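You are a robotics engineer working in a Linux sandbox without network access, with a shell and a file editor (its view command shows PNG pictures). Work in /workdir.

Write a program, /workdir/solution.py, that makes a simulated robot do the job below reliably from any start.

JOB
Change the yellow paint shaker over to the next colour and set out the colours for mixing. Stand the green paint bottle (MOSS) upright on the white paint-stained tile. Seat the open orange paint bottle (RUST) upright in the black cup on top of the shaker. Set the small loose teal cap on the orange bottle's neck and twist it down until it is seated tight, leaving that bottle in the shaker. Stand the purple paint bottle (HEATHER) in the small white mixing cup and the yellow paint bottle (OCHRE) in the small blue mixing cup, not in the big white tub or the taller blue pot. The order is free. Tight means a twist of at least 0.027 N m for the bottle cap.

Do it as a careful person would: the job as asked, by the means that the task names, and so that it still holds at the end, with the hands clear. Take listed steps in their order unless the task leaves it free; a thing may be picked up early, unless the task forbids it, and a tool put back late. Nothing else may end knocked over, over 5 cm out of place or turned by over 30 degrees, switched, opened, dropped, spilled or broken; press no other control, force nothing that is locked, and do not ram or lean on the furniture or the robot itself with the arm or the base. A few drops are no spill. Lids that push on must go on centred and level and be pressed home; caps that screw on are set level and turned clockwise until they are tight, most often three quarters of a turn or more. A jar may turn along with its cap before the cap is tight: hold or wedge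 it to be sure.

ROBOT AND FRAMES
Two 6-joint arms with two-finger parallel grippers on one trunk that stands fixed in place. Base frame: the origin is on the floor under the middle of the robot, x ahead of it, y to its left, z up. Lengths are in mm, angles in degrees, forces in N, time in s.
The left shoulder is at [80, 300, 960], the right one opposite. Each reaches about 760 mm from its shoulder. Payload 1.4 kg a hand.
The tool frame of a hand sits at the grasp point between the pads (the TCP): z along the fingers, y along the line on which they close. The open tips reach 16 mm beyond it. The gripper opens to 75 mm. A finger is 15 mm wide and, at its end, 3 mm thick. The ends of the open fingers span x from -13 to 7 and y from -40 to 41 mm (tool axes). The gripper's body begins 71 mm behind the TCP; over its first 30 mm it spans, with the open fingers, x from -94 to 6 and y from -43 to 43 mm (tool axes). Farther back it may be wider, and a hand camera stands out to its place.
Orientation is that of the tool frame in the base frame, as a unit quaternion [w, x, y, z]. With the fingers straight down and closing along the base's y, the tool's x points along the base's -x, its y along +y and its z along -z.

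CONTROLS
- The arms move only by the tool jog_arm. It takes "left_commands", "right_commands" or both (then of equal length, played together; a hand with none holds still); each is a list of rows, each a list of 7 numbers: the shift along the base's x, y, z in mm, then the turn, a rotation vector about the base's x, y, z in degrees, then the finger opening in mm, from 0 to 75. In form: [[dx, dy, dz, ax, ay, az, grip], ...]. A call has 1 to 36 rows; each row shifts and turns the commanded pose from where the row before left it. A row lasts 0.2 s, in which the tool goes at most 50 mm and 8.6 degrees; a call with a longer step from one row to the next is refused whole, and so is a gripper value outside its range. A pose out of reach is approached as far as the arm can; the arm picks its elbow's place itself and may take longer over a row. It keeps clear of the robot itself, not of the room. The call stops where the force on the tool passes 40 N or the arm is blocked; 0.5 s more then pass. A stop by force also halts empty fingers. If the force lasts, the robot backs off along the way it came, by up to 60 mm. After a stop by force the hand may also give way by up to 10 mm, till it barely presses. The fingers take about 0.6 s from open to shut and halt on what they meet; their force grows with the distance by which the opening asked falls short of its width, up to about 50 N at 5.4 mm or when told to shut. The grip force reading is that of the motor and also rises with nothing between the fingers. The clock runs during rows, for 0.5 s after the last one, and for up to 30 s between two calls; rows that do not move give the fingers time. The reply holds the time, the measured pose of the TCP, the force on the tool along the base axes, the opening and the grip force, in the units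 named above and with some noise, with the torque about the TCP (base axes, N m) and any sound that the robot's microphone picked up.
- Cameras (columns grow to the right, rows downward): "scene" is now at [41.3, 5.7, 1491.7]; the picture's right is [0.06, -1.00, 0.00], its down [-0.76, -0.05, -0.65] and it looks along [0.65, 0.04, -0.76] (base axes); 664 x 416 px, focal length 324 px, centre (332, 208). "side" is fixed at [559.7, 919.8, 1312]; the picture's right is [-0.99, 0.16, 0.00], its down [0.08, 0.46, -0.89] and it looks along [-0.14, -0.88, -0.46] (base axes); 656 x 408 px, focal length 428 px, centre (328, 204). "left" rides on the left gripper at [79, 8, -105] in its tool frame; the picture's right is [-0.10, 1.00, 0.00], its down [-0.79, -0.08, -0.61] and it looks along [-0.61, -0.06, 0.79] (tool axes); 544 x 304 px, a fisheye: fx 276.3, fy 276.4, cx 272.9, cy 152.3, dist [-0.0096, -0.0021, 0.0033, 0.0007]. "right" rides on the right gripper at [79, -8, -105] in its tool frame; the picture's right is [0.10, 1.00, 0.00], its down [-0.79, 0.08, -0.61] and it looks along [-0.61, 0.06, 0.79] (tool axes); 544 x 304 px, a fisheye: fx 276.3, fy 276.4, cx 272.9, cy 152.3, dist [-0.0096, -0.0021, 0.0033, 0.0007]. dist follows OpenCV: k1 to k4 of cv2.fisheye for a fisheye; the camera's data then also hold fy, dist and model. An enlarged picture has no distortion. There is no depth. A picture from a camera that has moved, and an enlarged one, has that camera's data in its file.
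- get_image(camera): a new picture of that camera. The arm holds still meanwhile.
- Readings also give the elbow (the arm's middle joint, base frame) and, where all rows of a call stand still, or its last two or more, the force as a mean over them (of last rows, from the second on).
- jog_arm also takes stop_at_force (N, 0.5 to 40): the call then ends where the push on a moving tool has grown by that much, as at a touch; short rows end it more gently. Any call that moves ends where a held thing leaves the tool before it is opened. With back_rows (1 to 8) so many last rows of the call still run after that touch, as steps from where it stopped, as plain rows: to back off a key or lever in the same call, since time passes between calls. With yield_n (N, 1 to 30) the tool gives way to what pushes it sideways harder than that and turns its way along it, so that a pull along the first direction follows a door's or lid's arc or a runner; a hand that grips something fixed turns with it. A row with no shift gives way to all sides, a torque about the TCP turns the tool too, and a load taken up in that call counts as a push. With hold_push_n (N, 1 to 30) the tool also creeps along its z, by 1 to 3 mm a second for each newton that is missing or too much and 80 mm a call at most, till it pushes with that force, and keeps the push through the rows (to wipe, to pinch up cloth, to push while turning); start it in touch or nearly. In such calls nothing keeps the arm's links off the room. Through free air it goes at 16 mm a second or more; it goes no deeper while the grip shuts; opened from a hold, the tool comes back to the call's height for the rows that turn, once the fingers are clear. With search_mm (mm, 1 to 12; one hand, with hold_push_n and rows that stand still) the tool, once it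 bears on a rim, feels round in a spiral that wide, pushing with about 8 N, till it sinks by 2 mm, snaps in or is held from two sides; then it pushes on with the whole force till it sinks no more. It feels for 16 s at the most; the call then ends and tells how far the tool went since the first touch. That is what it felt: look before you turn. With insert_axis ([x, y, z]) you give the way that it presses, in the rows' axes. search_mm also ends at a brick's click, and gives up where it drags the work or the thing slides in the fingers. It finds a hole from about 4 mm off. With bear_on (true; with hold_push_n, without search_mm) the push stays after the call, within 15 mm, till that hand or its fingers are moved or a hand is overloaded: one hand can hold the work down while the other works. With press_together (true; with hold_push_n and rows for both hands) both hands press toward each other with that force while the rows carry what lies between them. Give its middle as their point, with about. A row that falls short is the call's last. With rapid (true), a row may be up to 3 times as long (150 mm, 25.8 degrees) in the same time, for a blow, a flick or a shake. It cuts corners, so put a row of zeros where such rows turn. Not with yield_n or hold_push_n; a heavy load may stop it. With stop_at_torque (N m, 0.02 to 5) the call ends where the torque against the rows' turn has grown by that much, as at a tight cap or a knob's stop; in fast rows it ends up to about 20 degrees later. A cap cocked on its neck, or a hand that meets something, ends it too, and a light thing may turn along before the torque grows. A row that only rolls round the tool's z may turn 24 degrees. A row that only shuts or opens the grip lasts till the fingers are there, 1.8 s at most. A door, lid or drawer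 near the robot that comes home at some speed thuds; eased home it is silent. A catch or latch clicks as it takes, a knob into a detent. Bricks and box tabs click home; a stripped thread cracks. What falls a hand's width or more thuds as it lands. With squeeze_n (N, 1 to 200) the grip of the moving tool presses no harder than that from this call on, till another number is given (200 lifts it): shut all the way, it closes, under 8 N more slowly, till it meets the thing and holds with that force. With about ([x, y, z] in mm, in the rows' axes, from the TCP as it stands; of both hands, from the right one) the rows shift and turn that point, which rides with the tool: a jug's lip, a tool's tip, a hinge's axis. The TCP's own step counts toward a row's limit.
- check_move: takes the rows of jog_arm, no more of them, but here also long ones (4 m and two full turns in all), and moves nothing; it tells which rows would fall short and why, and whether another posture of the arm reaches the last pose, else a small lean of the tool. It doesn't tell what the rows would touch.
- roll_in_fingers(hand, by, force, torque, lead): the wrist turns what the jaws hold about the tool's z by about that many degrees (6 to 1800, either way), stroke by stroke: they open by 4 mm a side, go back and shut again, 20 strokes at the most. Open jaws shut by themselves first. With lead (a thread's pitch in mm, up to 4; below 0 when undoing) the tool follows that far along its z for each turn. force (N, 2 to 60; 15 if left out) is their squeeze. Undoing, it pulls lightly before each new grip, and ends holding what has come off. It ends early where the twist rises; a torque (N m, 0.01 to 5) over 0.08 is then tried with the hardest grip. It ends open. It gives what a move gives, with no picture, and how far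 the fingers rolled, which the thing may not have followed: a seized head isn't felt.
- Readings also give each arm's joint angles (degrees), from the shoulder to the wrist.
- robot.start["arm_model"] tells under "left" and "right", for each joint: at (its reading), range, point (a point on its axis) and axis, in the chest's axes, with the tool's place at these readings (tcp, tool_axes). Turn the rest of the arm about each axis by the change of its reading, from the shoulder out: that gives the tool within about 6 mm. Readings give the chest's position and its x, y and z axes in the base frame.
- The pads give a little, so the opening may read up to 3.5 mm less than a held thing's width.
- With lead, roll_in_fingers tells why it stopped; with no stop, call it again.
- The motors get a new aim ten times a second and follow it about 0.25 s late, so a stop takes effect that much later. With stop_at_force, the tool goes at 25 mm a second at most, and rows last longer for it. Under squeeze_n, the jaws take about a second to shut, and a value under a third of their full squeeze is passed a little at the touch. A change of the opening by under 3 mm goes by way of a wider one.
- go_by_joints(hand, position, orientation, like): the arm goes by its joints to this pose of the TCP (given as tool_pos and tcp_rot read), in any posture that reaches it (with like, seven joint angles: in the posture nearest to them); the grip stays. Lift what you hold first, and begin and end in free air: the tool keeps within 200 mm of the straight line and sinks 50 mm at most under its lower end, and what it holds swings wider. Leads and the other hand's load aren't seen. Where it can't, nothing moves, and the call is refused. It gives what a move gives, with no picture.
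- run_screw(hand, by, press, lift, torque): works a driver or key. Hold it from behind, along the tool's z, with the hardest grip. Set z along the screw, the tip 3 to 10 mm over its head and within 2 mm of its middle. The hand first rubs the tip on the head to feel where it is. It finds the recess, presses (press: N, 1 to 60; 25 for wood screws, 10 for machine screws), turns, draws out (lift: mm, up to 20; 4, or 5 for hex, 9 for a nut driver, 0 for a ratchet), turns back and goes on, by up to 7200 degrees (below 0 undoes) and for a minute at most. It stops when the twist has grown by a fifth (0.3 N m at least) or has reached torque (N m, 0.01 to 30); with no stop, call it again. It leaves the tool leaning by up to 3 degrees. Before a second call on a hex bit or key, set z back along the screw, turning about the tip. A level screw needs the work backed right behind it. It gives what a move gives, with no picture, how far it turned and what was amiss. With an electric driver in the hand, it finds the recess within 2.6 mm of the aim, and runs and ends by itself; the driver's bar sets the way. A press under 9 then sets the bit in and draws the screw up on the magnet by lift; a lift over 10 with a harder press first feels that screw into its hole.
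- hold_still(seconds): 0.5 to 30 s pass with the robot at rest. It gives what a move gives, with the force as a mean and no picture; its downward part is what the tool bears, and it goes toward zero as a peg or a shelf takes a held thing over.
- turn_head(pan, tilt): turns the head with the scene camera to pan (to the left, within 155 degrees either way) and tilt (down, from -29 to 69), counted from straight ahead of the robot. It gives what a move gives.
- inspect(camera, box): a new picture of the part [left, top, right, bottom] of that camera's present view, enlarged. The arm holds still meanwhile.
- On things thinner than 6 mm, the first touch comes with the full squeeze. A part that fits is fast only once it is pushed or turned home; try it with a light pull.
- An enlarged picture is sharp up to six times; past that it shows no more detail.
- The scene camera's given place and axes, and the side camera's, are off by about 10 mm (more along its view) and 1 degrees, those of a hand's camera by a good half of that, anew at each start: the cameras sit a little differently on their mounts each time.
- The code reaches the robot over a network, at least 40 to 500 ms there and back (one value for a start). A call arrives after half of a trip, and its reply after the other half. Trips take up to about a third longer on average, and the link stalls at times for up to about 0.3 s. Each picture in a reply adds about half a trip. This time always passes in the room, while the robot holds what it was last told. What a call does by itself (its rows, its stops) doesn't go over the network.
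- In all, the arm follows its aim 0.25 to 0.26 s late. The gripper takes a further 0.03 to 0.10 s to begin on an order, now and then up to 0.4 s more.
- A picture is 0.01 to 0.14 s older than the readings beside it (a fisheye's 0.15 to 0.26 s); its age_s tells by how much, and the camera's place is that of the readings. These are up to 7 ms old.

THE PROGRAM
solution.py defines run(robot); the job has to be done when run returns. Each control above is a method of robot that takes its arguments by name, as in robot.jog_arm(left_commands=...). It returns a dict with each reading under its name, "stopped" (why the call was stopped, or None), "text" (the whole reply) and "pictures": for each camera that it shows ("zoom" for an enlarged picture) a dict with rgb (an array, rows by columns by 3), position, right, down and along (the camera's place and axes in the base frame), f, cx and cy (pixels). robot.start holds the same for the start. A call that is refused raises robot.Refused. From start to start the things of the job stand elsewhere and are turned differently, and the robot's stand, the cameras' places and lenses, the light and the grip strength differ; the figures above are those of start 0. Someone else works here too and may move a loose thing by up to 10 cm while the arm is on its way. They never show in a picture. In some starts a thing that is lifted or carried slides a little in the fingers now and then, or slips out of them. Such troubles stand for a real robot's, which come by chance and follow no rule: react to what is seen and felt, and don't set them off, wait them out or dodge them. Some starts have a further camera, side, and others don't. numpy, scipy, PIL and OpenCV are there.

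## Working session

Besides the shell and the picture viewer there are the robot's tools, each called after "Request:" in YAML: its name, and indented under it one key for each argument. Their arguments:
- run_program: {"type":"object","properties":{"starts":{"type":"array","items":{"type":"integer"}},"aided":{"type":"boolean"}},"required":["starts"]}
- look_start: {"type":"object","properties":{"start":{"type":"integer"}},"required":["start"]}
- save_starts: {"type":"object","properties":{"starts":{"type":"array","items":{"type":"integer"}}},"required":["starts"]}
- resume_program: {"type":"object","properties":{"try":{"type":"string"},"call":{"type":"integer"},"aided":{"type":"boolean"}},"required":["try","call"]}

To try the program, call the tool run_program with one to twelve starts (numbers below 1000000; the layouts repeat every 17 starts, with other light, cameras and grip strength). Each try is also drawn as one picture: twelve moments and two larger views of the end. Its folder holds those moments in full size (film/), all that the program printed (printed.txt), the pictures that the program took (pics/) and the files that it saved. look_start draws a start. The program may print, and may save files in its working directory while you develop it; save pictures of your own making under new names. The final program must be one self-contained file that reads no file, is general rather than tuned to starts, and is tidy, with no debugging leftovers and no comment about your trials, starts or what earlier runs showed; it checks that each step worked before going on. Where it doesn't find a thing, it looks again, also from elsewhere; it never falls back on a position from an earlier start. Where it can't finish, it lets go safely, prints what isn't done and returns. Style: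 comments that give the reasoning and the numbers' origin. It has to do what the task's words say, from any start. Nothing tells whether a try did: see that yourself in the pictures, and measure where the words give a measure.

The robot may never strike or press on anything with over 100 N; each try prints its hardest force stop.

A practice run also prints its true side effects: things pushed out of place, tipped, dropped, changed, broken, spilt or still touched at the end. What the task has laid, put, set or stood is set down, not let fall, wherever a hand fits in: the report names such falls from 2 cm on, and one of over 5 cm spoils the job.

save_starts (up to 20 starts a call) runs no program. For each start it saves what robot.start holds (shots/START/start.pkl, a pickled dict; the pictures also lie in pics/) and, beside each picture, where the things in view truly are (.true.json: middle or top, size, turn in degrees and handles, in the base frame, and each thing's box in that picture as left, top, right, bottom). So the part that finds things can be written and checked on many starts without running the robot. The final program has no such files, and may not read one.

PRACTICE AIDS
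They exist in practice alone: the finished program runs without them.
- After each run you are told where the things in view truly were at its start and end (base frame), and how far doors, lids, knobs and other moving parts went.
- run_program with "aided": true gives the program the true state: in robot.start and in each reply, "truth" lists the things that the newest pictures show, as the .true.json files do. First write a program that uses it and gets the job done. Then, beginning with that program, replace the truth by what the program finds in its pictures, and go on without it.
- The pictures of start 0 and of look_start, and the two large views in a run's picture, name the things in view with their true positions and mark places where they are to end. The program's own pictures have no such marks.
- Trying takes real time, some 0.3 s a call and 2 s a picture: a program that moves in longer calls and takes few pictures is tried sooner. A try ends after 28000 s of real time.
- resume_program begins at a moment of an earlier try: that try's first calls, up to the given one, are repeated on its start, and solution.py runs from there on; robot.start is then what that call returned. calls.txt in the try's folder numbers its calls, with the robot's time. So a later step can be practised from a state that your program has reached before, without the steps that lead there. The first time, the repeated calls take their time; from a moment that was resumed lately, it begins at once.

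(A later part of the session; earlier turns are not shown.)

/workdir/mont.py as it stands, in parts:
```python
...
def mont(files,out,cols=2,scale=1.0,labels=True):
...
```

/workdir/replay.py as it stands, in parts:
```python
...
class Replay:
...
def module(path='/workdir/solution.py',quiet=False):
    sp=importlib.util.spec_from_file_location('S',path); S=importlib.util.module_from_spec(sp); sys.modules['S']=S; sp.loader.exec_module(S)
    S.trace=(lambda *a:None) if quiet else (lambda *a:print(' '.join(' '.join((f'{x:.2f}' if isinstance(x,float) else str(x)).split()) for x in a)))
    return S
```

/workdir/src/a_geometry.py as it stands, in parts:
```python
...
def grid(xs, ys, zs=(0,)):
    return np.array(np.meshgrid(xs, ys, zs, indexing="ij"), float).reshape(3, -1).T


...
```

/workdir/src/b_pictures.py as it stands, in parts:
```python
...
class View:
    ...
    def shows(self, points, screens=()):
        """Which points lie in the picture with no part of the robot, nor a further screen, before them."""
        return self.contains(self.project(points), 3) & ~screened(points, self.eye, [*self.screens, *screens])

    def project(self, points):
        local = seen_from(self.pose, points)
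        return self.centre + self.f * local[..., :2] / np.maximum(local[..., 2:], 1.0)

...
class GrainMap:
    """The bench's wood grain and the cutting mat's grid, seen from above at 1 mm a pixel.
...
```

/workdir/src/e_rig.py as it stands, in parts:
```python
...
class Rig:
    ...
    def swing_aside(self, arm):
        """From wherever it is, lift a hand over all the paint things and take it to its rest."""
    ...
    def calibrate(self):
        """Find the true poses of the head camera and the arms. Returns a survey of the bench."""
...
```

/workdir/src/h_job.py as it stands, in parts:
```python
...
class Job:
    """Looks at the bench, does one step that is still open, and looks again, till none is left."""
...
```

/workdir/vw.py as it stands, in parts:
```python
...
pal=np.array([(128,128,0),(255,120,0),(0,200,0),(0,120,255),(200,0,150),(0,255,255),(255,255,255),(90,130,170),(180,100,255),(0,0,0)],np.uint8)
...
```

```bash
cd /workdir && cat src/f_scene.py src/g_planner.py src/dev.py build.sh t_job.py
```

```text
# ---------------------------------------------------------------- the things and where they are

# A way to hold a thing: the point of its axis at this height lies so deep between the
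# fingertips, where the thing is so wide. A tip is 13 mm wide, so at a depth of 6.5 its
# corners reach 9 mm beyond that point: just short of a bottle's shoulder or of the bench.
Grip = namedtuple("Grip", "height depth width")
BODY_GRIPS = [Grip(34, 13, 25), Grip(34, 6.5, 25)]
NECK_GRIP = Grip(61, 6.5, 17.3)
CAP_GRIPS = [Grip(11.7, 6.5, 17.3), Grip(7.5, 3.5, 17.3)]


class Thing:
    """One of the job's things. Its pose is that of the middle of its foot; None if held or not found."""

    def __init__(self, name, colour, shape, floor=None, room=None, grips=(), fallen=()):
        self.name, self.colour, self.shape = name, colour, shape
        self.floor, self.room = floor, room  # how high, and how far off its axis, another thing stands on it
        self.grips, self.fallen = grips, fallen  # the latter: the tilts at which it lies after a fall
        self.pose = None

    @property
    def middle(self):
        return transform(self.pose, self.shape.middle)

    @property
    def seat(self):
        return self.pose @ make_pose(self.floor * UP)

    def bears(self, thing):
        if self.pose is None or thing.pose is None or self.floor is None:
            return False
        foot = seen_from(self.seat, thing.pose[:3, 3])
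        return np.hypot(*foot[:2]) < self.room and abs(foot[2]) < 6


class Scene:
    """What stands where on the bench, as last seen."""

    def __init__(self, rig):
        self.rig = rig
        self.shaker = Thing("shaker", "yellow", SHAKER, SHAKER_FLOOR, 7)
        self.tile = Thing("tile", "white", Tile(), Tile.height, 30)
        self.white_cup, self.blue_cup = (Thing(colour + " cup", colour, cup_shape(colour), CUP_FLOOR, 10)
                                         for colour in ("white", "blue"))
        self.green, self.purple, self.yellow = (
            Thing(colour + " bottle", colour, bottle_shape(colour, True), grips=[*BODY_GRIPS, NECK_GRIP], fallen=[90])
            for colour in ("green", "purple", "yellow"))
        self.orange = Thing("orange bottle", "orange", bottle_shape("orange", False), CAP_SEAT + THREAD_PITCH, 6,
                            BODY_GRIPS, [90])
        self.cap = Thing("cap", "teal", CAP, grips=CAP_GRIPS, fallen=[90, 110, 180])
        # Large things come first, so that no part of one is taken for a smaller thing.
        self.things = [self.shaker, self.tile, self.white_cup, self.blue_cup,
                       self.green, self.purple, self.yellow, self.orange, self.cap]
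        self.clutter = np.zeros((0, 3))

    def placed(self, *left_out):
        return [thing for thing in self.things if thing.pose is not None and thing not in left_out]

    def missing(self):
        held = [arm.load for arm in self.rig.arms]
        return [thing for thing in self.things if thing.pose is None and thing not in held]

    def screens(self, thing):
        return [(other.shape, other.pose) for other in self.placed(thing)]

    def blotted(self, view):
        """The view with the things already found painted over as bench."""
        bare = copy(view)
        bare.colours = view.colours.astype(np.uint8)
        for thing in self.placed():
            points = transform(thing.pose, thing.shape.cloud)
            if seen_from(view.pose, points)[:, 2].min() > 30:
                outline = cv2.convexHull(view.project(points).round().astype(np.int32))
                cv2.fillConvexPoly(bare.colours, outline, COLOUR_NAMES.index("wood"))
        return bare

    # -- single things

    def refit(self, thing, guess, views):
        """How well the pictures bear out the best pose within 8 mm of a guess, and that pose."""
        shape, screens, shifts = thing.shape, self.screens(thing), around(8, 2)
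        views = [view for view in views if share_in_sight(shape, guess, view, screens) > 0.25]
        if not views:
            return 0.0, None

        def evidence(pose):
            colours = np.mean([likeness(shape, pose, view, screens=screens) for view in views])
            return colours + agreement(shape, pose, views, screens)

        scores = sum(likeness(shape, guess, view, shifts, screens) for view in views)
        spin = 8 * (thing is self.tile or 45 < tilt_of(guess) < 135)
        pose = fit_shape(shape, shifted(guess, shifts[scores.argmax()]), views, [3, 3, 0, 0, 0, spin], screens=screens)
        options = [(evidence(pose), pose)]
        if thing.grips and options[0][0] < 1.6:  # it may lean, if that explains the pictures clearly better
            pose = fit_shape(shape, pose, views, [3, 3, 1.5, 8, 8, spin], screens=screens)
            options.append((evidence(pose) - 0.15, pose))
        return max(options, key=first)

    def confirm(self, thing, views):
        """Whether the thing is about where it was, which trims its pose; None if no view shows that place."""
        evidence, pose = self.refit(thing, thing.pose, views)
        if pose is None:
            trace("confirm", thing.name, "out of sight")
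            return None
        trace("confirm", thing.name, evidence, pose[:3, 3] - thing.pose[:3, 3], tilt_of(pose))
        if evidence >= thing.shape.CONVINCING:
            thing.pose = pose
        return bool(evidence >= thing.shape.CONVINCING)

    def must_see(self, thing, arm, with_head=True):
        """Look at a thing with the head, a hand or both; it is a setback if it is not where it was."""
        views = [self.rig.head_close_up(thing.middle, 70)] if with_head else []
        views += [self.rig.hand_view(arm)] if arm else []
        if not self.confirm(thing, views):
            self.seek(thing, views)
            raise Setback(f"the {thing.name} is not where it was")

    def guesses(self, thing, view, fallen):
        """The likeliest places of a thing in one view, standing or fallen: each a likeness and a pose."""
        shape, bare, found = thing.shape, self.blotted(view), []
        places = grid(np.arange(250, 900, 4), np.arange(-700, 1000, 4), [BENCH])
        if self.tile.pose is not None:
            on_tile = np.abs(seen_from(self.tile.pose, places)).max(1) < Tile.radius
            places[on_tile, 2] += Tile.height
        headings = range(0, 360, 15) if fallen else range(0, 90, 9) if thing is self.tile else [0]
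        for heading, tilt in product(headings, thing.fallen if fallen else [0]):
            pose = resting(shape, heading, tilt)
            found.append(search(shape, thing.colour, bare, places + pose[:3, 3], pose[:3, :3]))
        for holder in self.placed(self.tile) if thing.grips else ():
            if holder.floor is not None:
                for heading, tilt in product(range(0, 360, 30), (10, 20)) if fallen else [(0, 0)]:
                    pose = holder.seat @ resting(shape, heading, tilt)
                    places = transform(pose, around(4, 2))
                    found.append(search(shape, thing.colour, view, places, pose[:3, :3], self.screens(thing)))
        return [guess for guess in sorted(found, key=first)[-3:] if guess[0] > 0.25]

    def seek(self, thing, views):
        """Search the views for a thing wherever it may be."""
        thing.pose, options = None, [(thing.shape.CONVINCING, None)]
        for fallen in (False, True):
            if max(options, key=first)[0] < 1.35:  # from one side a lying bottle may pass for a standing one
                options += [self.refit(thing, guess, views)
                            for view in views for _, guess in self.guesses(thing, view, fallen)]
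        thing.pose = max(options, key=first)[1]
        trace("seek", thing.name, np.array([o[0] for o in options[1:]]), None if thing.pose is None else (thing.pose[:3, 3], round(tilt_of(thing.pose))))

    # -- the whole bench

    def update(self, view):
        """Check all things against a view of the bench, and seek those that are not where they were."""
        for thing in self.placed():
            if self.confirm(thing, [view]) is False:
                thing.pose = None
        # A thing that another partly hides may convince only once that other one is known.
        while missing := self.missing():
            for thing in missing:
                self.seek(thing, [view])
            if self.missing() == missing:
                break

    def map_clutter(self, survey):
        """Bound all else on the bench: it is no taller than the view is blocked above its foot."""
        blocked = ~np.isin(self.blotted(survey).colours, [COLOUR_NAMES.index("wood"), COLOUR_NAMES.index("mat")])
        # Stains, sticks, brushes and the fringes of known things are under 19 pixels (15 mm) wide.
        blocked = cv2.morphologyEx(blocked.astype(np.uint8), cv2.MORPH_OPEN, np.ones((19, 19), np.uint8))
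        cells, size = self.rig.map.points[::8, ::8], np.array(blocked.shape[::-1])
        solid = (self.rig.bench_area.find_simplex(cells[..., :2]) >= 0) & survey.shows(cells)
        layers = []
        for height in range(0, 320, 8):
            u, v = np.clip(survey.project(cells + height * UP), 0, size - 1).astype(int).transpose(2, 0, 1)
            solid = solid & (blocked[v, u] > 0)
            layers.append(solid)
        level, i, j = np.nonzero(layers & ~binary_erosion(layers))
        self.clutter = cells[i, j] + 8 * level[:, None] * UP


# ---------------------------------------------------------------- planning

BACK_OFF = 90  # a hand looks from so far back along its fingers, where it clears every bottle
JAW_ROOM = 15  # how much wider than a thing the jaws stand when they come and go


def backed(hand, by):
    return hand @ make_pose(-by * UP)


def grasp_for(grip, pitch):
    """A thing's pose in the tool frame, if it is upright in a hand of this pitch."""
    return np.linalg.inv(backed(make_pose(grip.height * UP, hand_axes(0, pitch)), Arm.TIP - grip.depth))


def pinch(room, ample):
    """A cost that grows from 0 to 3 as ample room runs out."""
    return 3 * np.clip(1 - np.asarray(room) / ample, 0, 1) ** 2


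class Planner:
    """Chooses grips, postures and routes for one arm that keep clear of all else."""

    # The front of the beam that carries the arms, measured in the side camera's picture.
    BEAM = grid([130, 175], np.arange(-450, 451, 15), [810, 842, 875])
    SPINS = make_pose(np.zeros(3), turn(np.outer(np.arange(0, 360, 10), UP)))
    FAR = 40.0  # gaps wider than this are not worked out

    def __init__(self, scene, arm, *ignored):
        self.arm, self.eye = arm, scene.rig.whole_scene.eye
        other, = (a for a in scene.rig.arms if a is not arm)
        self.points = np.vstack([
            scene.clutter, self.BEAM, arm.shoulder + grid([20, 55], [-40, 0, 40], np.arange(-40, 120, 20)),
            *(transform(thing.pose, thing.shape.cloud) for thing in scene.placed(*ignored)),
            *(transform(pose, solid.rim) for solid, pose in other.parts())])
        self.tree = KDTree(self.points)

    def room_for(self, shape, pose):
        """The gap between a shape and all but the bench."""
        return self.tree.query(transform(pose, shape.cloud), distance_upper_bound=self.FAR)[0].min(initial=self.FAR)

    def gaps(self, q, opening):
        """The gap round each part of the arm. Fingers may come to 1.5 mm above the bench."""
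        gaps = []
        for solid, pose in self.arm.parts(q, opening):
            near = self.points[self.tree.query_ball_point(transform(pose, solid.middle), solid.size + self.FAR)]
            low = transform(pose, solid.rim)[:, 2].min() - BENCH
            if solid in Arm.FINGERS.values():
                low = self.FAR * (low > 1.5)
            gaps.append(solid.distances(seen_from(pose, near)).min(initial=min(low, self.FAR)))
        return np.array(gaps)

    def cost(self, postures, opening, limit=np.inf):
        """What it costs in tight gaps to pass through these postures; infinite if one is under 3.5 mm."""
        gaps = self.FAR
        for q in postures:
            gaps = np.minimum(gaps, self.gaps(q, opening))
            if gaps.min() < 3.5 or pinch(gaps, 20).sum() >= limit:
                return np.inf
        return pinch(gaps, 20).sum()

    def best_stand(self, pose, grasp, opening, limit=np.inf):
        """Of the hand poses all round a thing's axis that hold it so, the cheapest: its cost and the pose."""
        arm, hands = self.arm, pose @ self.SPINS @ np.linalg.inv(grasp)
        stations = [backed(hands, back) for back in (0, 30, 60, BACK_OFF)] + [shifted(hands, z * UP) for z in (30, 65)]
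        postures = arm.angles_for(np.vstack(stations)).reshape(len(stations), -1, 6)
        leeway = arm.leeway(postures).min(0)
        # A straight wrist and level jaws are the most exact.
        costs = pinch(leeway, 15) + np.abs(postures[0, :, 4:] - [90, 0]).sum(1) / 200 + 4 * hands[:, 2, 1] ** 2
        best = limit, None
        for k in np.argsort(costs):
            if leeway[k] > 2.5 and costs[k] < best[0]:
                cost = costs[k] + self.cost(postures[:, k], opening, best[0] - costs[k])
                if cost < best[0]:  # the head should see past the hand, as a second witness
                    hidden = screened(transform(pose, around(20, 10)), self.eye, arm.parts(postures[4, k], opening))
                    best = min(best, (cost + 0.7 * hidden.mean(), hands[k]), key=first)
        return best

    def grasps(self, thing):
        """All ways to hold a thing, the handiest first: each a cost, a grip and a grasp."""
        options = []
        for (rank, grip), pitch in product(enumerate(thing.grips), np.arange(-75, 151, 7.5)):
            grasp = grasp_for(grip, pitch)
            shut = transform(grasp, thing.shape.cloud) - [0, grip.width / 2, 0]
            if Arm.FINGERS[1].distances(shut).min() > -0.5:
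                options.append((0.5 * rank + abs(pitch - 37.5) / 30, grip, grasp))
        return sorted(options, key=first)

    def free_height(self, shape, pose):
        """How far above this pose a shape can move sideways: 18 mm clear of the bench and of any rim."""
        return next((z for z in range(20, 120, 5) if self.room_for(shape, shifted(pose, z * UP)) >= 18), 120)

    def travel(self, end):
        """Swing to these joint angles, with the shoulder lifted no more than the way needs."""
        arm = self.arm

        def gaps(q):
            if arm.load is None:
                return self.gaps(q, arm.gap)
            shape, pose = arm.load.shape, arm.pose_at(q) @ arm.grasp
            low = transform(pose, shape.cloud)[:, 2].min() - BENCH
            return np.r_[self.gaps(q, arm.gap), self.room_for(shape, pose), low]

        start, lift = arm.angles + arm.slack, -np.eye(6)[1]
        if arm.leeway(end) < 0.5:
            raise Setback(f"the {arm.side} arm cannot reach that far")
        needed = np.minimum(np.minimum(gaps(start), gaps(end)) - 3, 25)
        for rise, fall in sorted(product((0, 4, 8, 13, 20, 30), repeat=2), key=sum):
            path = [start, start + rise * lift, end + fall * lift, end]
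            if all((gaps(q) >= needed).all() for q in arm.rows_along(path, 15)):
                trace("travel", arm.side, rise, fall, needed.min())
                for here, there in zip(path, path[1:]):
                    if np.abs(there - here).max() > 0.3:
                        arm.follow([there], 40 if arm.load is None else 25)
                return
        raise Setback(f"the {arm.side} arm finds no clear way")

import pickle as _pickle, time as _time, traceback as _tb
np.set_printoptions(suppress=True, linewidth=220, precision=2)
_REC = []; _SEEN = set()
def trace(*a):
    t = next((r['time_s'] for _, _, r in reversed(_REC) if isinstance(r, dict) and 'time_s' in r), 0)
    n = sum(1 for c, _, r in _REC if c == 'inspect')
    with open('notes.txt', 'a') as f:
        print(f'[{len(_REC)} {t:.0f}s]', ' '.join(' '.join((f'{x:.2f}' if isinstance(x, float) else str(x)).split()) for x in a), file=f)
class Recorder:
    def __init__(s, robot):
        s._r = robot; s.start = robot.start; s.Refused = robot.Refused; s._old = []
        if globals().get('RESUME') and 'replay' not in vars(robot):
            import sys; sys.path.insert(0, '/workdir'); import replay
            s.start, old = replay.load(RESUME[0]); s._old = old[:RESUME[1]]; s._withpic = replay.withpic
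    def __getattr__(s, name):
        def f(**k):
            try:
                if len(_REC) < len(s._old):
                    c, _, r = s._old[len(_REC)]; assert c == name, ('diverged', len(_REC), c, name)
                    if isinstance(r, str): raise s.Refused(r)
                    r = s._withpic(0, 0, r)
                else: r = getattr(s._r, name)(**k)
            except s.Refused as e:
                _REC.append((name, k, str(e))); trace('REFUSED', name, e); raise
            _REC.append((name, k, r))
            if 'truth' in r and name == 'inspect':
                t = r['truth']; t = t['things'] if isinstance(t, dict) else t
                now = [f"{x['name'].split()[-1]}{[int(c) for c in x['centre']]}t{x['tilt']}y{x['yaw']:.0f}".replace(' ', '') for x in t if x['name'] in ('paint bottle', 'bottle cap', 'mixing cup', 'palette tile', 'paint shaker') and 'centre' in x]
                new = [x for x in now if x not in _SEEN]; _SEEN.update(now)
                if new: trace('   TRUTH', *new)
            for key in r:
                if 'sound' in key or 'heard' in key or 'short' in key: trace('REPLY', key, r[key])
            if r.get('stopped'): trace('STOPPED', r['stopped'])
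            return r
        return f
_run = run
def run(robot):
    R = Recorder(robot)
    try: _run(R)
    except Exception: trace(_tb.format_exc()); raise
    finally:
        if 'replay' not in vars(robot):
            slim = [(c, k, {**r, 'pictures': {n: {a: b for a, b in p.items() if a != 'rgb'} for n, p in r['pictures'].items()}} if isinstance(r, dict) else r) for c, k, r in _REC]
            _pickle.dump((R.start, slim), open('rec.pkl', 'wb'))
#!/bin/bash
# usage: build.sh [experiment file]   (development build, with recording)
cd /workdir; cat src/[a-z]_*.py $1 src/dev.py > solution.py; python3 -m py_compile solution.py
import replay,sys,os,time,numpy as np
S=replay.module(); os.chdir('/tmp')
for s in sys.argv[1:]:
    t=time.time()
    try: S.run(replay.Replay(s,int(os.environ.get('STOP',10**9))))
    except replay.Done: pass
    print('cpu',time.time()-t)
```

```bash
cd /workdir && cat src/h_job.py; cat replay.py vw.py pic.py mont.py
```

```text
# ---------------------------------------------------------------- moving things

class Mover:
    """Takes a thing from wherever it stands or lies and sets it down on its holder."""

    SQUEEZE = 15  # some fifty times a bottle's weight, and gentle on the open one

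    def __init__(self, scene):
        self.scene, self.rig = scene, scene.rig

    def move(self, thing, holder):
        if any(holder.bears(other) for other in self.scene.placed(thing)):
            raise Setback(f"something else is on the {holder.name}")
        if plan := self.plan(thing, thing.pose, holder.seat):
            self.pick_up(thing, *plan)
            self.put_on(plan[0], holder)
            return
        # A fallen thing may lie so that no grip can turn it upright: it is laid better first.
        for spot in self.free_spots(thing)[:6]:
            for heading, tilt in [(0, 0), *product(range(0, 360, 45), [90])]:
                halt = shifted(resting(thing.shape, heading, tilt), spot)
                if self.plan(thing, halt, holder.seat) and (plan := self.plan(thing, thing.pose, halt)):
                    self.pick_up(thing, *plan)
                    self.carry_over(plan[0], halt)
                    self.set_down(plan[0], halt)
                    return
        raise Setback(f"no hand can take the {thing.name} from where it is to the {holder.name}")

    def plan(self, thing, source, target):
        """The handiest arm, grip, grasp and hand pose at the source for a move, or None."""
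        riders = [other for other in self.scene.placed() if thing.bears(other)]
        least, best = np.inf, None
        for arm in self.rig.arms:
            planner = Planner(self.scene, arm, thing, *riders)
            for cost, grip, grasp in planner.grasps(thing):
                for pose in (target, source):
                    more, hand = planner.best_stand(pose, grasp, grip.width + JAW_ROOM, least - cost)
                    if hand is None:
                        break
                    cost += more
                else:
                    least, best = cost, (arm, grip, grasp, hand)
        trace("plan", thing.name, least, best and (best[0].side, tuple(best[1]), round(180 - tilt_of(best[2])), round(np.degrees(np.arctan2(best[3][1, 2], best[3][0, 2])))))
        return best

    def free_spots(self, thing):
        """Bare places well inside the bench, first those where a wrist turns most freely."""
        planner = Planner(self.scene, self.rig.left, thing)
        spots = grid(np.arange(300, 600, 45), np.arange(-500, 600, 45), [BENCH])
        inside = (self.rig.bench_area.find_simplex((spots[:, None] + around(35, 35))[..., :2]) >= 0).all(1)
        spots = spots[inside & (planner.tree.query(spots)[0] > 55)]
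        here = next((arm.pose for arm in self.rig.arms if arm.load is thing), thing.pose)[:3, 3]
        return sorted(spots, key=lambda spot: 2 * spot[0] + np.linalg.norm(spot - here))

    def pick_up(self, thing, arm, grip, grasp, hand):
        Planner(self.scene, arm).travel(arm.angles_for(backed(hand, BACK_OFF)))
        arm.set_jaws(grip.width + JAW_ROOM)
        # Someone may have moved it meanwhile, so it is looked at from afar and again from close by.
        for back in (25, 0):
            self.scene.must_see(thing, arm, with_head=back > 0)
            hand = stood_like(hand @ grasp, thing.pose) @ np.linalg.inv(grasp)
            arm.glide(backed(hand, back or 1.5), 15 if back else 6)
        arm.settle(hand, (1.0, 1.2))
        miss = seen_from(arm.pose, hand[:3, 3])
        arm.set_jaws(0, self.SQUEEZE)
        trace("gripped", thing.name, miss, arm.gap)
        if abs(arm.gap + 1 - grip.width) > 3:  # the pads give by about 1 mm
            raise Setback(f"the jaws did not close on the {thing.name} as they should")
        riders = [other for other in self.scene.placed() if thing.bears(other)]
        lift = Planner(self.scene, arm, thing, *riders).free_height(thing.shape, thing.pose)
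        for taken in (thing, *riders):
            taken.pose = None
        arm.load, arm.grasp = thing, shifted(grasp, miss * [1, 0, 1])  # the jaws centre it
        arm.glide(shifted(hand, lift * UP), 8)
        self.check_load(arm)

    def check_load(self, arm):
        """See whether the load has slid or swung in the fingers. Returns by how far its foot has."""
        thing, shape, hand = arm.load, arm.load.shape, arm.pose
        view = self.rig.hand_close_up(arm, transform(hand @ arm.grasp, shape.middle), shape.size + 18)
        hand = arm.pose
        was = hand @ arm.grasp
        spread = [3, 0.5, 3, 1, 4, 1]  # between flat pads it can only slide along them and swing

        def rated(pose, doubt):
            return agreement(shape, pose, [view]) + 0.5 * likeness(shape, pose, view)[0] - doubt, pose

        options = [rated(fit_shape(shape, was, [view], np.divide(spread, [6, 1, 6, 2, 6, 2]), hand, (1, 1)), 0)]
        if options[0][0] < 0.95:
            slides = (grid(np.arange(-16, 17, 2), [0], np.arange(-16, 17, 2))) @ hand[:3, :3].T
            guesses = []
            for swing in range(-60, 61, 10):
                pose = turned_about(was, transform(hand, [0, 0, 8]), swing * hand[:3, 1])
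                scores = likeness(shape, pose, view, slides)
                guesses.append((scores.max(), shifted(pose, slides[scores.argmax()])))
            options += [rated(fit_shape(shape, guess, [view], spread, hand), 0.12)
                        for _, guess in [(0, was), *sorted(guesses, key=first)[-4:]]]
        evidence, pose = max(options, key=first)
        trace("in hand", thing.name, np.array([o[0] for o in options]), pose[:3, 3] - was[:3, 3], tilt_of(pose, was[:3, 2]), arm.gap)
        if arm.gap < 5 or evidence < 0.55:
            raise Setback(f"the {thing.name} is no longer properly in the hand")
        arm.grasp = np.linalg.inv(hand) @ pose
        return np.linalg.norm(pose[:3, 3] - was[:3, 3])

    def carry_over(self, arm, seat):
        planner = Planner(self.scene, arm)
        _, hand = planner.best_stand(seat, arm.grasp, arm.gap + JAW_ROOM)
        if hand is None:
            raise Setback(f"the {arm.load.name} cannot be set there as it is held")
        planner.travel(arm.angles_for(shifted(hand, planner.free_height(arm.load.shape, seat) * UP)))

    def put_on(self, arm, holder):
        for attempt in range(3):
            self.carry_over(arm, holder.seat)
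            views = [self.rig.hand_view(arm), self.rig.head_close_up(holder.middle, 70)]
            there = self.scene.confirm(holder, views)
            if there or (there is None and attempt > 0):
                return self.set_down(arm, holder.seat, 0.6 if arm.load is self.scene.cap else 1.3)
            self.look_past(arm, holder)
        raise Setback(f"the {holder.name} does not stay where it was")

    def look_past(self, arm, holder):
        """Find a holder that has been moved, drawing the loaded hand aside if it is in the way."""
        here = arm.angles + arm.slack
        for swing in (0, -20, 20):
            if swing:
                Planner(self.scene, arm).travel(here + [swing, -12, 0, 0, 0, 0])
            else:
                arm.follow([here + [0, -12, 0, 0, 0, 0]], 25)
            holder.pose = None
            self.scene.update(self.rig.survey())
            if holder.pose is not None:
                return
        raise Setback(f"the {holder.name} is gone")

    def set_down(self, arm, seat, tolerance=1.5):
        """Lower the load in stages, to 1 mm over its seat: the shaker starts if its cup sinks by 2.5."""

        def hand(height):
            return shifted(stood_like(arm.pose @ arm.grasp, seat), height * UP) @ np.linalg.inv(arm.grasp)

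        def come_to(height, within):
            goal = hand(height)
            arm.glide(goal, 6 if height > 5 else 3)
            arm.settle(goal, within)
            trace("come to", height, (arm.pose @ arm.grasp)[:3, 3] - seat[:3, 3])

        if self.check_load(arm) > 6:
            self.carry_over(arm, seat)
        come_to(Planner(self.scene, arm).free_height(arm.load.shape, seat), (2, 4))
        for _ in range(3):
            come_to(11, (1.5 * tolerance, 3))
            self.rig.hand_view(arm)
            if self.check_load(arm) < 2:
                break
        come_to(4, (tolerance, 1.5))
        come_to(1, (2 * tolerance, 1.5))
        self.let_go(arm, seat)

    def let_go(self, arm, pose=None):
        """Open the jaws and draw back along the fingers, as far as the arm can."""
        arm.set_jaws(min(75.0, max(arm.gap + JAW_ROOM, 30)))
        if arm.load is not None:
            arm.load.pose, arm.load = pose, None
        path = arm.line_to(backed(arm.pose, BACK_OFF))
        path = path[np.minimum.accumulate(arm.leeway(path)) > 0.5]
        if len(path):
            arm.follow(path, 12)

    def make_safe(self):
        """After a setback: set down what is still held, and take the hands off the work."""
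        for arm in self.rig.arms:
            with suppress(Setback):
                if arm.load is not None and arm.gap > 5:
                    self.put_aside(arm)
            with suppress(Setback):
                if not self.rig.at_rest(arm):
                    self.let_go(arm)

    def put_aside(self, arm):
        """Set the load on a bare place: upright if the hand can turn it so, else as it hangs."""
        planner, shape = Planner(self.scene, arm), arm.load.shape
        for tilt, spot in product((0, 90, tilt_of(arm.pose @ arm.grasp)), self.free_spots(arm.load)[:5]):
            for heading in range(0, 360, 45) if tilt else [0]:
                seat = shifted(resting(shape, heading, tilt), spot)
                if planner.best_stand(seat, arm.grasp, arm.gap + JAW_ROOM)[1] is not None:
                    self.carry_over(arm, seat)
                    goal = stood_like(arm.pose @ arm.grasp, seat) @ np.linalg.inv(arm.grasp)
                    arm.glide(shifted(goal, 2 * UP), 4)
                    return self.let_go(arm, seat)


# ---------------------------------------------------------------- twisting the cap

class Capper:
    """Screws the cap down with the left hand while the right holds the bottle in the shaker.

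    The shaker's cup is too shallow to keep the bottle from turning, and pressing on it starts
    the motor. The fingers are broad wedges, so two hands fit on the 7 cm bottle only with
    their tips, and from opposite sides.
    """

    # The right tips pass 2 mm over the cup's rim, with that hand's camera 13 mm over the bench.
    HOLD, HOLD_PITCH, HOLD_SQUEEZE = Grip(18, 4, 25), 75, 25
    TWIST, TWIST_PITCH, TWIST_SQUEEZE = Grip(61.3, 6.5, 17.3), 55, 15
    TWIST_OPENING = 24.0  # between strokes; any wider, a tip would touch the other hand
    SECTOR = 45  # the left hand keeps within so many degrees of opposite the right
    # Three times the 0.027 N m asked for, as the stop counts from whatever twist the closing
    # jaws have left. The thread bears 0.3 N m.
    TORQUE = 0.08
    BACK_OFF = 55

    def __init__(self, scene):
        self.scene, self.rig = scene, scene.rig
        self.tight = False

    def hand(self, grip, pitch, yaw):
        foot = make_pose(self.scene.orange.pose[:3, 3], turn([0, 0, yaw]))
        return foot @ np.linalg.inv(grasp_for(grip, pitch))

    def plan(self):
        """The right hand's yaw, and the yaws between which the left hand strokes."""
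        scene, rig = self.scene, self.rig

        def costs(arm, grip, pitch, yaws):
            planner, found = Planner(scene, arm, scene.orange, scene.cap, scene.shaker), {}
            for yaw in yaws:
                hand = self.hand(grip, pitch, yaw)
                postures = arm.angles_for(np.array([backed(hand, back) for back in (0, 25, self.BACK_OFF)]))
                found[yaw] = planner.cost(postures, 40) if arm.leeway(postures).min() > 6 else np.inf
            return found

        holds = costs(rig.right, self.HOLD, self.HOLD_PITCH, range(50, 125, 5))
        twists = costs(rig.left, self.TWIST, self.TWIST_PITCH, range(-180, 0, 5))
        options = []
        for yaw, cost in holds.items():
            sector = range(yaw - 180 + self.SECTOR, yaw - 181 - self.SECTOR, -5)
            for free, stroke in groupby(sector, lambda angle: twists[angle] < 1.5):
                stroke = list(stroke)
                if free and len(stroke) > 3 and np.isfinite(cost):
                    options.append((cost + 15 / len(stroke), yaw, stroke[0], stroke[-1]))
        if not options:
            raise Setback("both hands cannot get at the bottle in the shaker")
        trace("twist plan", min(options))
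        return min(options)[1:]

    def close_in(self, arm, hand, opening):
        """Bring open jaws round the bottle. Held so level, a hand sees little of the bench,
        so the bottle itself, as the head has placed it, tells where the hand is."""
        bottle, scene = self.scene.orange, self.scene
        Planner(scene, arm).travel(arm.angles_for(shifted(backed(hand(), self.BACK_OFF), 6 * UP)))
        arm.set_jaws(opening)
        scene.must_see(bottle, None)
        for back in (22, 1.5):
            view = self.rig.hand_close_up(arm, bottle.middle, 50)
            seen = fit_shape(bottle.shape, bottle.pose, [view], [1, 1, 2, 0, 0, 0], screens=scene.screens(bottle))
            sure = agreement(bottle.shape, seen, [view], scene.screens(bottle))
            trace("close in", arm.side, sure, seen[:3, 3] - bottle.pose[:3, 3], arm.drift)
            if sure < 0.45:
                raise Setback(f"the {arm.side} hand does not see the bottle in the shaker")
            # Along the line of sight one picture tells less than the calibration does.
            miss, sight = seen[:3, 3] - bottle.pose[:3, 3], unit(bottle.middle - view.eye)
            arm.drift = arm.drift - miss + 0.7 * (miss @ sight) * sight
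            arm.glide(shifted(backed(hand(), back), 0.15 * back * UP), 6)
        arm.settle(hand(), (1.0, 1.2))

    def sweep(self, start, end, step, **options):
        """Swing the left hand round the bottle's axis. Returns the yaw at which it ends."""
        arm = self.rig.left
        yaws = np.linspace(start, end, 2 + int(abs(end - start) / step))[1:]
        arm.play([arm.angles_for(self.hand(self.TWIST, self.TWIST_PITCH, yaw)) for yaw in yaws], **options)
        return np.degrees(np.arctan2(arm.pose[1, 2], arm.pose[0, 2]))

    def strokes(self, start, end, most, **options):
        """Turn the cap by up to `most` degrees, from and back to `start` with open jaws.

        Returns how far it turned, and whether two strokes running were stopped by its twist.
        """
        left, right = self.rig.arms
        turned, stops = 0.0, 0
        while stops < 2 and turned < most:
            left.settle(self.hand(self.TWIST, self.TWIST_PITCH, start), (1.0, 1.2), 6)
            left.set_jaws(0, self.TWIST_SQUEEZE)
            if abs(left.gap + 1 - self.TWIST.width) > 2.5 or abs(right.gap + 1 - self.HOLD.width) > 2.5:
                raise Setback("a hand has lost its hold on the cap or the bottle")
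            yaw = self.sweep(start, end, 2.5, **options)
            turned += abs(yaw - start)
            stops = stops + 1 if left.twist_stop else 0
            trace("stroke", turned, stops, left.gap, right.gap, left.pose[:3, 3] - self.hand(self.TWIST, self.TWIST_PITCH, yaw)[:3, 3])
            left.set_jaws(self.TWIST_OPENING)
            self.sweep(yaw, start, 5)
        return turned, stops == 2

    def cap_gap(self):
        """How far the cap stands above its seat, seen side-on by the left hand."""
        scene, bottle = self.scene, self.scene.orange
        view = self.rig.hand_close_up(self.rig.left, transform(bottle.pose, 42 * UP), 42)
        body = fit_shape(bottle.shape, bottle.pose, [view], [2, 2, 2, 2, 2, 0], screens=scene.screens(bottle))
        seat = body @ make_pose(CAP_SEAT * UP)
        cap = fit_shape(CAP, shifted(seat, UP), [view], [0.1, 0.1, 3, 0, 0, 0], screens=[(bottle.shape, body)])
        trace("cap gap", seen_from(seat, cap[:3, 3]), agreement(CAP, cap, [view]), agreement(bottle.shape, body, [view], scene.screens(bottle)), tilt_of(body))
        return seen_from(seat, cap[:3, 3])[2]

    def tighten(self):
        left, right = self.rig.arms
        yaw, start, end = self.plan()
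        twisting = partial(self.hand, self.TWIST, self.TWIST_PITCH, start)
        self.close_in(right, partial(self.hand, self.HOLD, self.HOLD_PITCH, yaw), self.HOLD.width + 12)
        right.set_jaws(0, self.HOLD_SQUEEZE)
        self.close_in(left, twisting, self.TWIST_OPENING + 2)
        # The thread is one turn long; the rest is for a cap that spins a while before it catches.
        turned, stopped = self.strokes(start, end, 720, stop_at_torque=self.TORQUE)
        left.glide(backed(twisting(), 30), 8)
        # A cocked cap resists too, but stands nearly a pitch too high and has hardly turned.
        self.tight = stopped and self.cap_gap() < THREAD_PITCH * (0.8 if turned > 270 else 0.45)
        if stopped and not self.tight:
            left.glide(twisting(), 6)
            self.sweep(start, end, 5)
            self.strokes(end, start, turned + 90)
        for arm in (left, right):
            arm.set_jaws(self.HOLD.width + 12 if arm is right else arm.opening)
            arm.glide(backed(arm.pose, self.BACK_OFF), 10)
        if not self.tight:
            raise Setback("the cap " + ("jammed before its seat" if stopped else "turns without getting tight"))
        print(f"The cap turned by {turned:.0f} degrees and then held against {self.TORQUE} N m.")


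# ---------------------------------------------------------------- the job

Step = namedtuple("Step", "words things is_ready is_done do")


class Job:
    """Looks at the bench, does one step that is still open, and looks again, till none is left."""

    TRIES = 6  # for each step
    UPRIGHT = 6  # degrees

    def __init__(self, robot):
        self.rig = Rig(robot)
        scene = self.scene = Scene(self.rig)
        self.mover, self.capper = Mover(scene), Capper(scene)
        seat = self.placing("seat the orange bottle in the shaker", scene.orange, scene.shaker,
                            lambda: not scene.shaker.bears(scene.green))
        self.steps = [
            self.placing("stand the green bottle on the tile", scene.green, scene.tile), seat,
            Step("set the cap on the orange bottle", (scene.cap, scene.orange), seat.is_done,
                 self.capped, partial(self.mover.move, scene.cap, scene.orange)),
            Step("twist the cap tight", (), lambda: seat.is_done() and self.capped(),
                 lambda: self.capper.tight and self.capped(), self.capper.tighten),
            self.placing("stand the purple bottle in the white cup", scene.purple, scene.white_cup),
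            self.placing("stand the yellow bottle in the blue cup", scene.yellow, scene.blue_cup)]

    def placing(self, words, thing, holder, is_ready=lambda: True):
        return Step(words, (thing, holder), is_ready,
                    lambda: holder.bears(thing) and tilt_of(thing.pose) < self.UPRIGHT,
                    partial(self.mover.move, thing, holder))

    def capped(self):
        return self.scene.orange.bears(self.scene.cap)

    def park(self):
        for arm in self.rig.arms:
            if not self.rig.at_rest(arm):
                try:
                    Planner(self.scene, arm).travel(self.rig.rest_angles(arm))
                except Setback:
                    self.rig.swing_aside(arm)

    def look(self, survey):
        self.scene.update(survey)
        self.scene.map_clutter(survey)
        self.survey = survey

    def find(self, things):
        """Look from elsewhere for those of the things that the head has not found."""
        views = self.rig.further_views()
        while missing := [thing for thing in things if thing.pose is None]:
            view = next(views, None)
            if view is None:
                raise Setback(f"the {missing[0].name} is nowhere to be seen")
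            for thing in missing:
                self.scene.seek(thing, [view])
        views.close()
        self.scene.map_clutter(self.survey)

    def work(self):
        for arm in self.rig.arms:
            self.rig.swing_aside(arm)
        self.look(self.rig.calibrate())
        tries = dict.fromkeys(self.steps, 0)
        while waiting := [step for step in self.steps
                          if not step.is_done() and step.is_ready() and tries[step] < self.TRIES]:
            # After two setbacks the other steps get their turn: they may clear the way.
            step = min(waiting, key=lambda step: tries[step] // 2)
            tries[step] += 1
            trace("STEP", step.words)
            try:
                self.find(step.things)
                step.do()
            except Setback as setback:
                print(f"Setback while trying to {step.words}: {setback}.")
                trace("SETBACK", setback)
                self.mover.make_safe()
            self.park()
            self.look(self.rig.survey())
            self.capper.tight &= self.scene.cap.pose is None or self.scene.orange.pose is None or self.capped()


def run(robot):
    job = Job(robot)
    try:
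        job.work()
    except Setback as setback:
        print(f"Cannot go on: {setback}.")
    left_over = [step.words for step in job.steps if not step.is_done()]
    print(f"Not done: {'; '.join(left_over)}." if left_over else "The job is done.")
import pickle,cv2,glob,importlib.util,sys,os,numpy as np
class Done(BaseException): pass
def load(run):
    start,rec=pickle.load(open(f'/workdir/runs/{run}/rec.pkl','rb'))
    files=iter(sorted(glob.glob(f'/workdir/runs/{run}/pics/*_zoom.png'),key=lambda f:int(f.split('/')[-1].split('_')[0])))
    for c,k,r in rec:
        if isinstance(r,dict) and 'zoom' in r['pictures'] and 'file' not in r['pictures']['zoom']: r['pictures']['zoom']['file']=next(files,None)
    return start,rec
def withpic(run,i,r):
    for n,p in r['pictures'].items():
        if 'rgb' not in p: p['rgb']=cv2.imread(p['file'])[...,::-1].copy()
    return r
class Replay:
    class Refused(Exception): pass
    def __init__(s,run,stop=10**9): s.run=run; s.start,s.rec=load(run); s.i=0; s.replay=True; s.stop=stop
    def __getattr__(s,name):
        def f(**k):
            if s.i>=min(len(s.rec),s.stop): raise Done()
            c,_,r=s.rec[s.i]
            if c!=name: print('replay diverged at',s.i,c,name); raise Done()
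            s.i+=1
            if isinstance(r,str): raise s.Refused(r)
            return withpic(s.run,s.i-1,r)
        return f
def module(path='/workdir/solution.py',quiet=False):
    sp=importlib.util.spec_from_file_location('S',path); S=importlib.util.module_from_spec(sp); sys.modules['S']=S; sp.loader.exec_module(S)
    S.trace=(lambda *a:None) if quiet else (lambda *a:print(' '.join(' '.join((f'{x:.2f}' if isinstance(x,float) else str(x)).split()) for x in a)))
    return S
import replay,pickle,numpy as np,cv2,mont
S=replay.module(quiet=True)
def views(s,run='008'):
    T,V=pickle.load(open(f'/workdir/runs/{run}_start{s}/views.pkl','rb')); out=[]
    for n,d in V:
        v=S.View.__new__(S.View); vars(v).update(d); out.append((n,v))
    return T,out
def draw(v,items,crop=None,out=240):
    im=(255*((v.rgb*v.gain).clip(0,255)/255)**0.8).astype(np.uint8)[...,::-1].copy(); k=1; o=np.zeros(2)
    if crop:
        sh,P=items[0]; m=S.transform(P,[0,0,sh.height/2]); c=v.project(m); h=crop*sh.size*v.f/S.seen_from(v.pose,m)[2]; k=out/2/h; o=c-h
        im=cv2.warpAffine(im,np.c_[k*np.eye(2),-k*o],(out,out),flags=cv2.INTER_CUBIC)
    for sh,P in items:
        for u in S.edge_probes(sh,P,v)[1]: cv2.circle(im,tuple(((u-o)*k*16).astype(int)),8,(0,255,0),-1,cv2.LINE_AA,4)
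        _,px,rt,fd=S.find_edges(sh,P,v,2,(),False)
        for u in (px+rt*fd[:,None])[np.isfinite(fd)]: cv2.circle(im,tuple(((u-o)*k*16).astype(int)),8,(0,0,255),-1,cv2.LINE_AA,4)
    return im
SH=lambda:dict(green=(S.bottle_shape('green',1),'green'),purple=(S.bottle_shape('purple',1),'purple'),yellow=(S.bottle_shape('yellow',1),'yellow'),orange=(S.bottle_shape('orange',0),'orange'),white=(S.cup_shape('white'),'white'),blue=(S.cup_shape('blue'),'blue'),shaker=(S.SHAKER,'yellow'),cap=(S.CAP,'teal'))
pal=np.array([(128,128,0),(255,120,0),(0,200,0),(0,120,255),(200,0,150),(0,255,255),(255,255,255),(90,130,170),(180,100,255),(0,0,0)],np.uint8)
def survey(s):
    T,V=views(s); v=S.stitch([v for n,v in V if n=='survey']); vars(v).pop('tones',0); vars(v).pop('colours',0); v.screens=[]; return T,v
import sys,replay,mont,cv2
run=sys.argv[1]; cols=int(sys.argv[2]); sc=float(sys.argv[3]); st,rec=replay.load(run); ims=[]
for a in sys.argv[4:]:
    lo,*hi=map(int,a.split('-'))
    for i in range(lo,(hi[0] if hi else lo)+1):
        if i>len(rec): break
        c,k,r=rec[i-1]
        if c=='inspect':
            im=cv2.imread(r['pictures']['zoom']['file']); s=416/im.shape[0]; im=cv2.resize(im,None,fx=min(s,664/im.shape[1]),fy=min(s,664/im.shape[1]),interpolation=cv2.INTER_AREA); im=(255*(im/255)**0.75).astype('uint8'); cv2.putText(im,f"{i} {k['camera']}",(5,22),0,0.8,(0,255,0),2); ims.append(im)
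mont.mont(ims,'/workdir/v/a.png',cols,sc); print(len(ims))
import sys,cv2,numpy as np
def mont(files,out,cols=2,scale=1.0,labels=True):
    ims=[cv2.imread(f) if isinstance(f,str) else f for f in files]
    ims=[cv2.resize(i,None,fx=scale,fy=scale,interpolation=cv2.INTER_AREA if scale<1 else cv2.INTER_CUBIC) for i in ims]
    h=max(i.shape[0] for i in ims); w=max(i.shape[1] for i in ims)
    rows=-(-len(ims)//cols); M=np.zeros((rows*h,cols*w,3),np.uint8)
    for k,i in enumerate(ims):
        y,x=k//cols*h,k%cols*w
        M[y:y+i.shape[0],x:x+i.shape[1]]=i
        if labels and isinstance(files[k],str): cv2.putText(M,files[k].split('/')[-1][:-4],(x+3,y+12),0,0.45,(0,255,0),1)
    cv2.imwrite(out,M)
if __name__=='__main__':
    mont(sys.argv[3:],'/workdir/v/a.png',int(sys.argv[1]),float(sys.argv[2]))
```

```bash
cd /workdir && cat > t_dbg.py <<'E'
import replay,sys,os,time,numpy as np,cv2,pickle,mont
S=replay.module(); os.chdir('/tmp')
from vw import pal
sys.modules['S']=S
run=sys.argv[1]
R=replay.Replay(run)
job=S.Job(R); rig=job.rig
orig=S.GrainMap.register; om=S.GrainMap.match
ims=[]
def match(self,view,reach,half,count):
    m=om(self,view,reach,half,count); print('   match',reach,None if m is None else len(m[0]),end=''); return m
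def reg(self,view,*a):
    r=orig(self,view,*a); print(' ->',None if r is None else len(r[0]))
    im=view.rgb[...,::-1].copy(); cv2.putText(im,str(r is not None),(5,40),0,1.5,(0,255,0),3); ims.append(im); return r
S.GrainMap.register=reg; S.GrainMap.match=match
for arm in rig.arms: rig.swing_aside(arm)
sv=rig.calibrate()
mont.mont(ims,'/workdir/v/a.png',4,0.6)
sc=job.scene
pl=S.grid(np.arange(250,900,8),np.arange(-700,1000,8),[807])
im=sv.rgb[...,::-1].copy()
for p,ok in zip(sv.project(pl),sv.shows(pl)):
    if not ok: cv2.circle(im,tuple(p.astype(int)),2,(0,0,255),-1)
cv2.imwrite('/workdir/v/b.png',cv2.resize(np.vstack([im,pal[sv.colours]]),None,fx=0.5,fy=0.5,interpolation=cv2.INTER_AREA))
E
python3 t_dbg.py 008_start15
```

```text
   match 50 148   match 8 156   match 3 131 -> None
   match 50 135   match 8 159   match 3 127 -> None
   match 50 172   match 8 167   match 3 147 -> 140
   match 50 152   match 8 164   match 3 144 -> 104
   match 50 153   match 8 156   match 3 151 -> 105
   match 50 154   match 8 160   match 3 148 -> None
   match 50 153   match 8 158   match 3 153 -> 141
   match 50 149   match 8 160   match 3 148 -> 127
calibration shots left 5
   match 50 136   match 8 148   match 3 135 -> None
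   match 50 141   match 8 152   match 3 143 -> None
   match 50 160   match 8 None -> None
   match 50 131   match 8 162   match 3 158 -> 133
   match 50 139   match 8 147   match 3 155 -> 117
   match 50 158   match 8 160   match 3 141 -> None
   match 50 127   match 8 165   match 3 148 -> 128
   match 50 144   match 8 162   match 3 153 -> 135
calibration shots right 4
calibrated left [-0.96 0.53 0.43 1.54 1.33 0.29 5.73 -4.58 -2.04 -0.18 0.25 -0.1 0.18 -0.43 -2.42 0.01 -0.99 0. ]
calibrated right [ 0.9 0.86 0.2 -1.86 -1.52 -2.05 -3.07 4.54 1.05 0.27 0.11 0.22 -0.04 0.51 -0.42 -0.25 -1.25 0. ]
head [ 3.35 14.82 -16.62 -0.66 -1.34 -0.35] rms 0.76 tips [-0.6 0.01 0.29 0.05 0.37 -0.2 -0.46 0.3 ]
```

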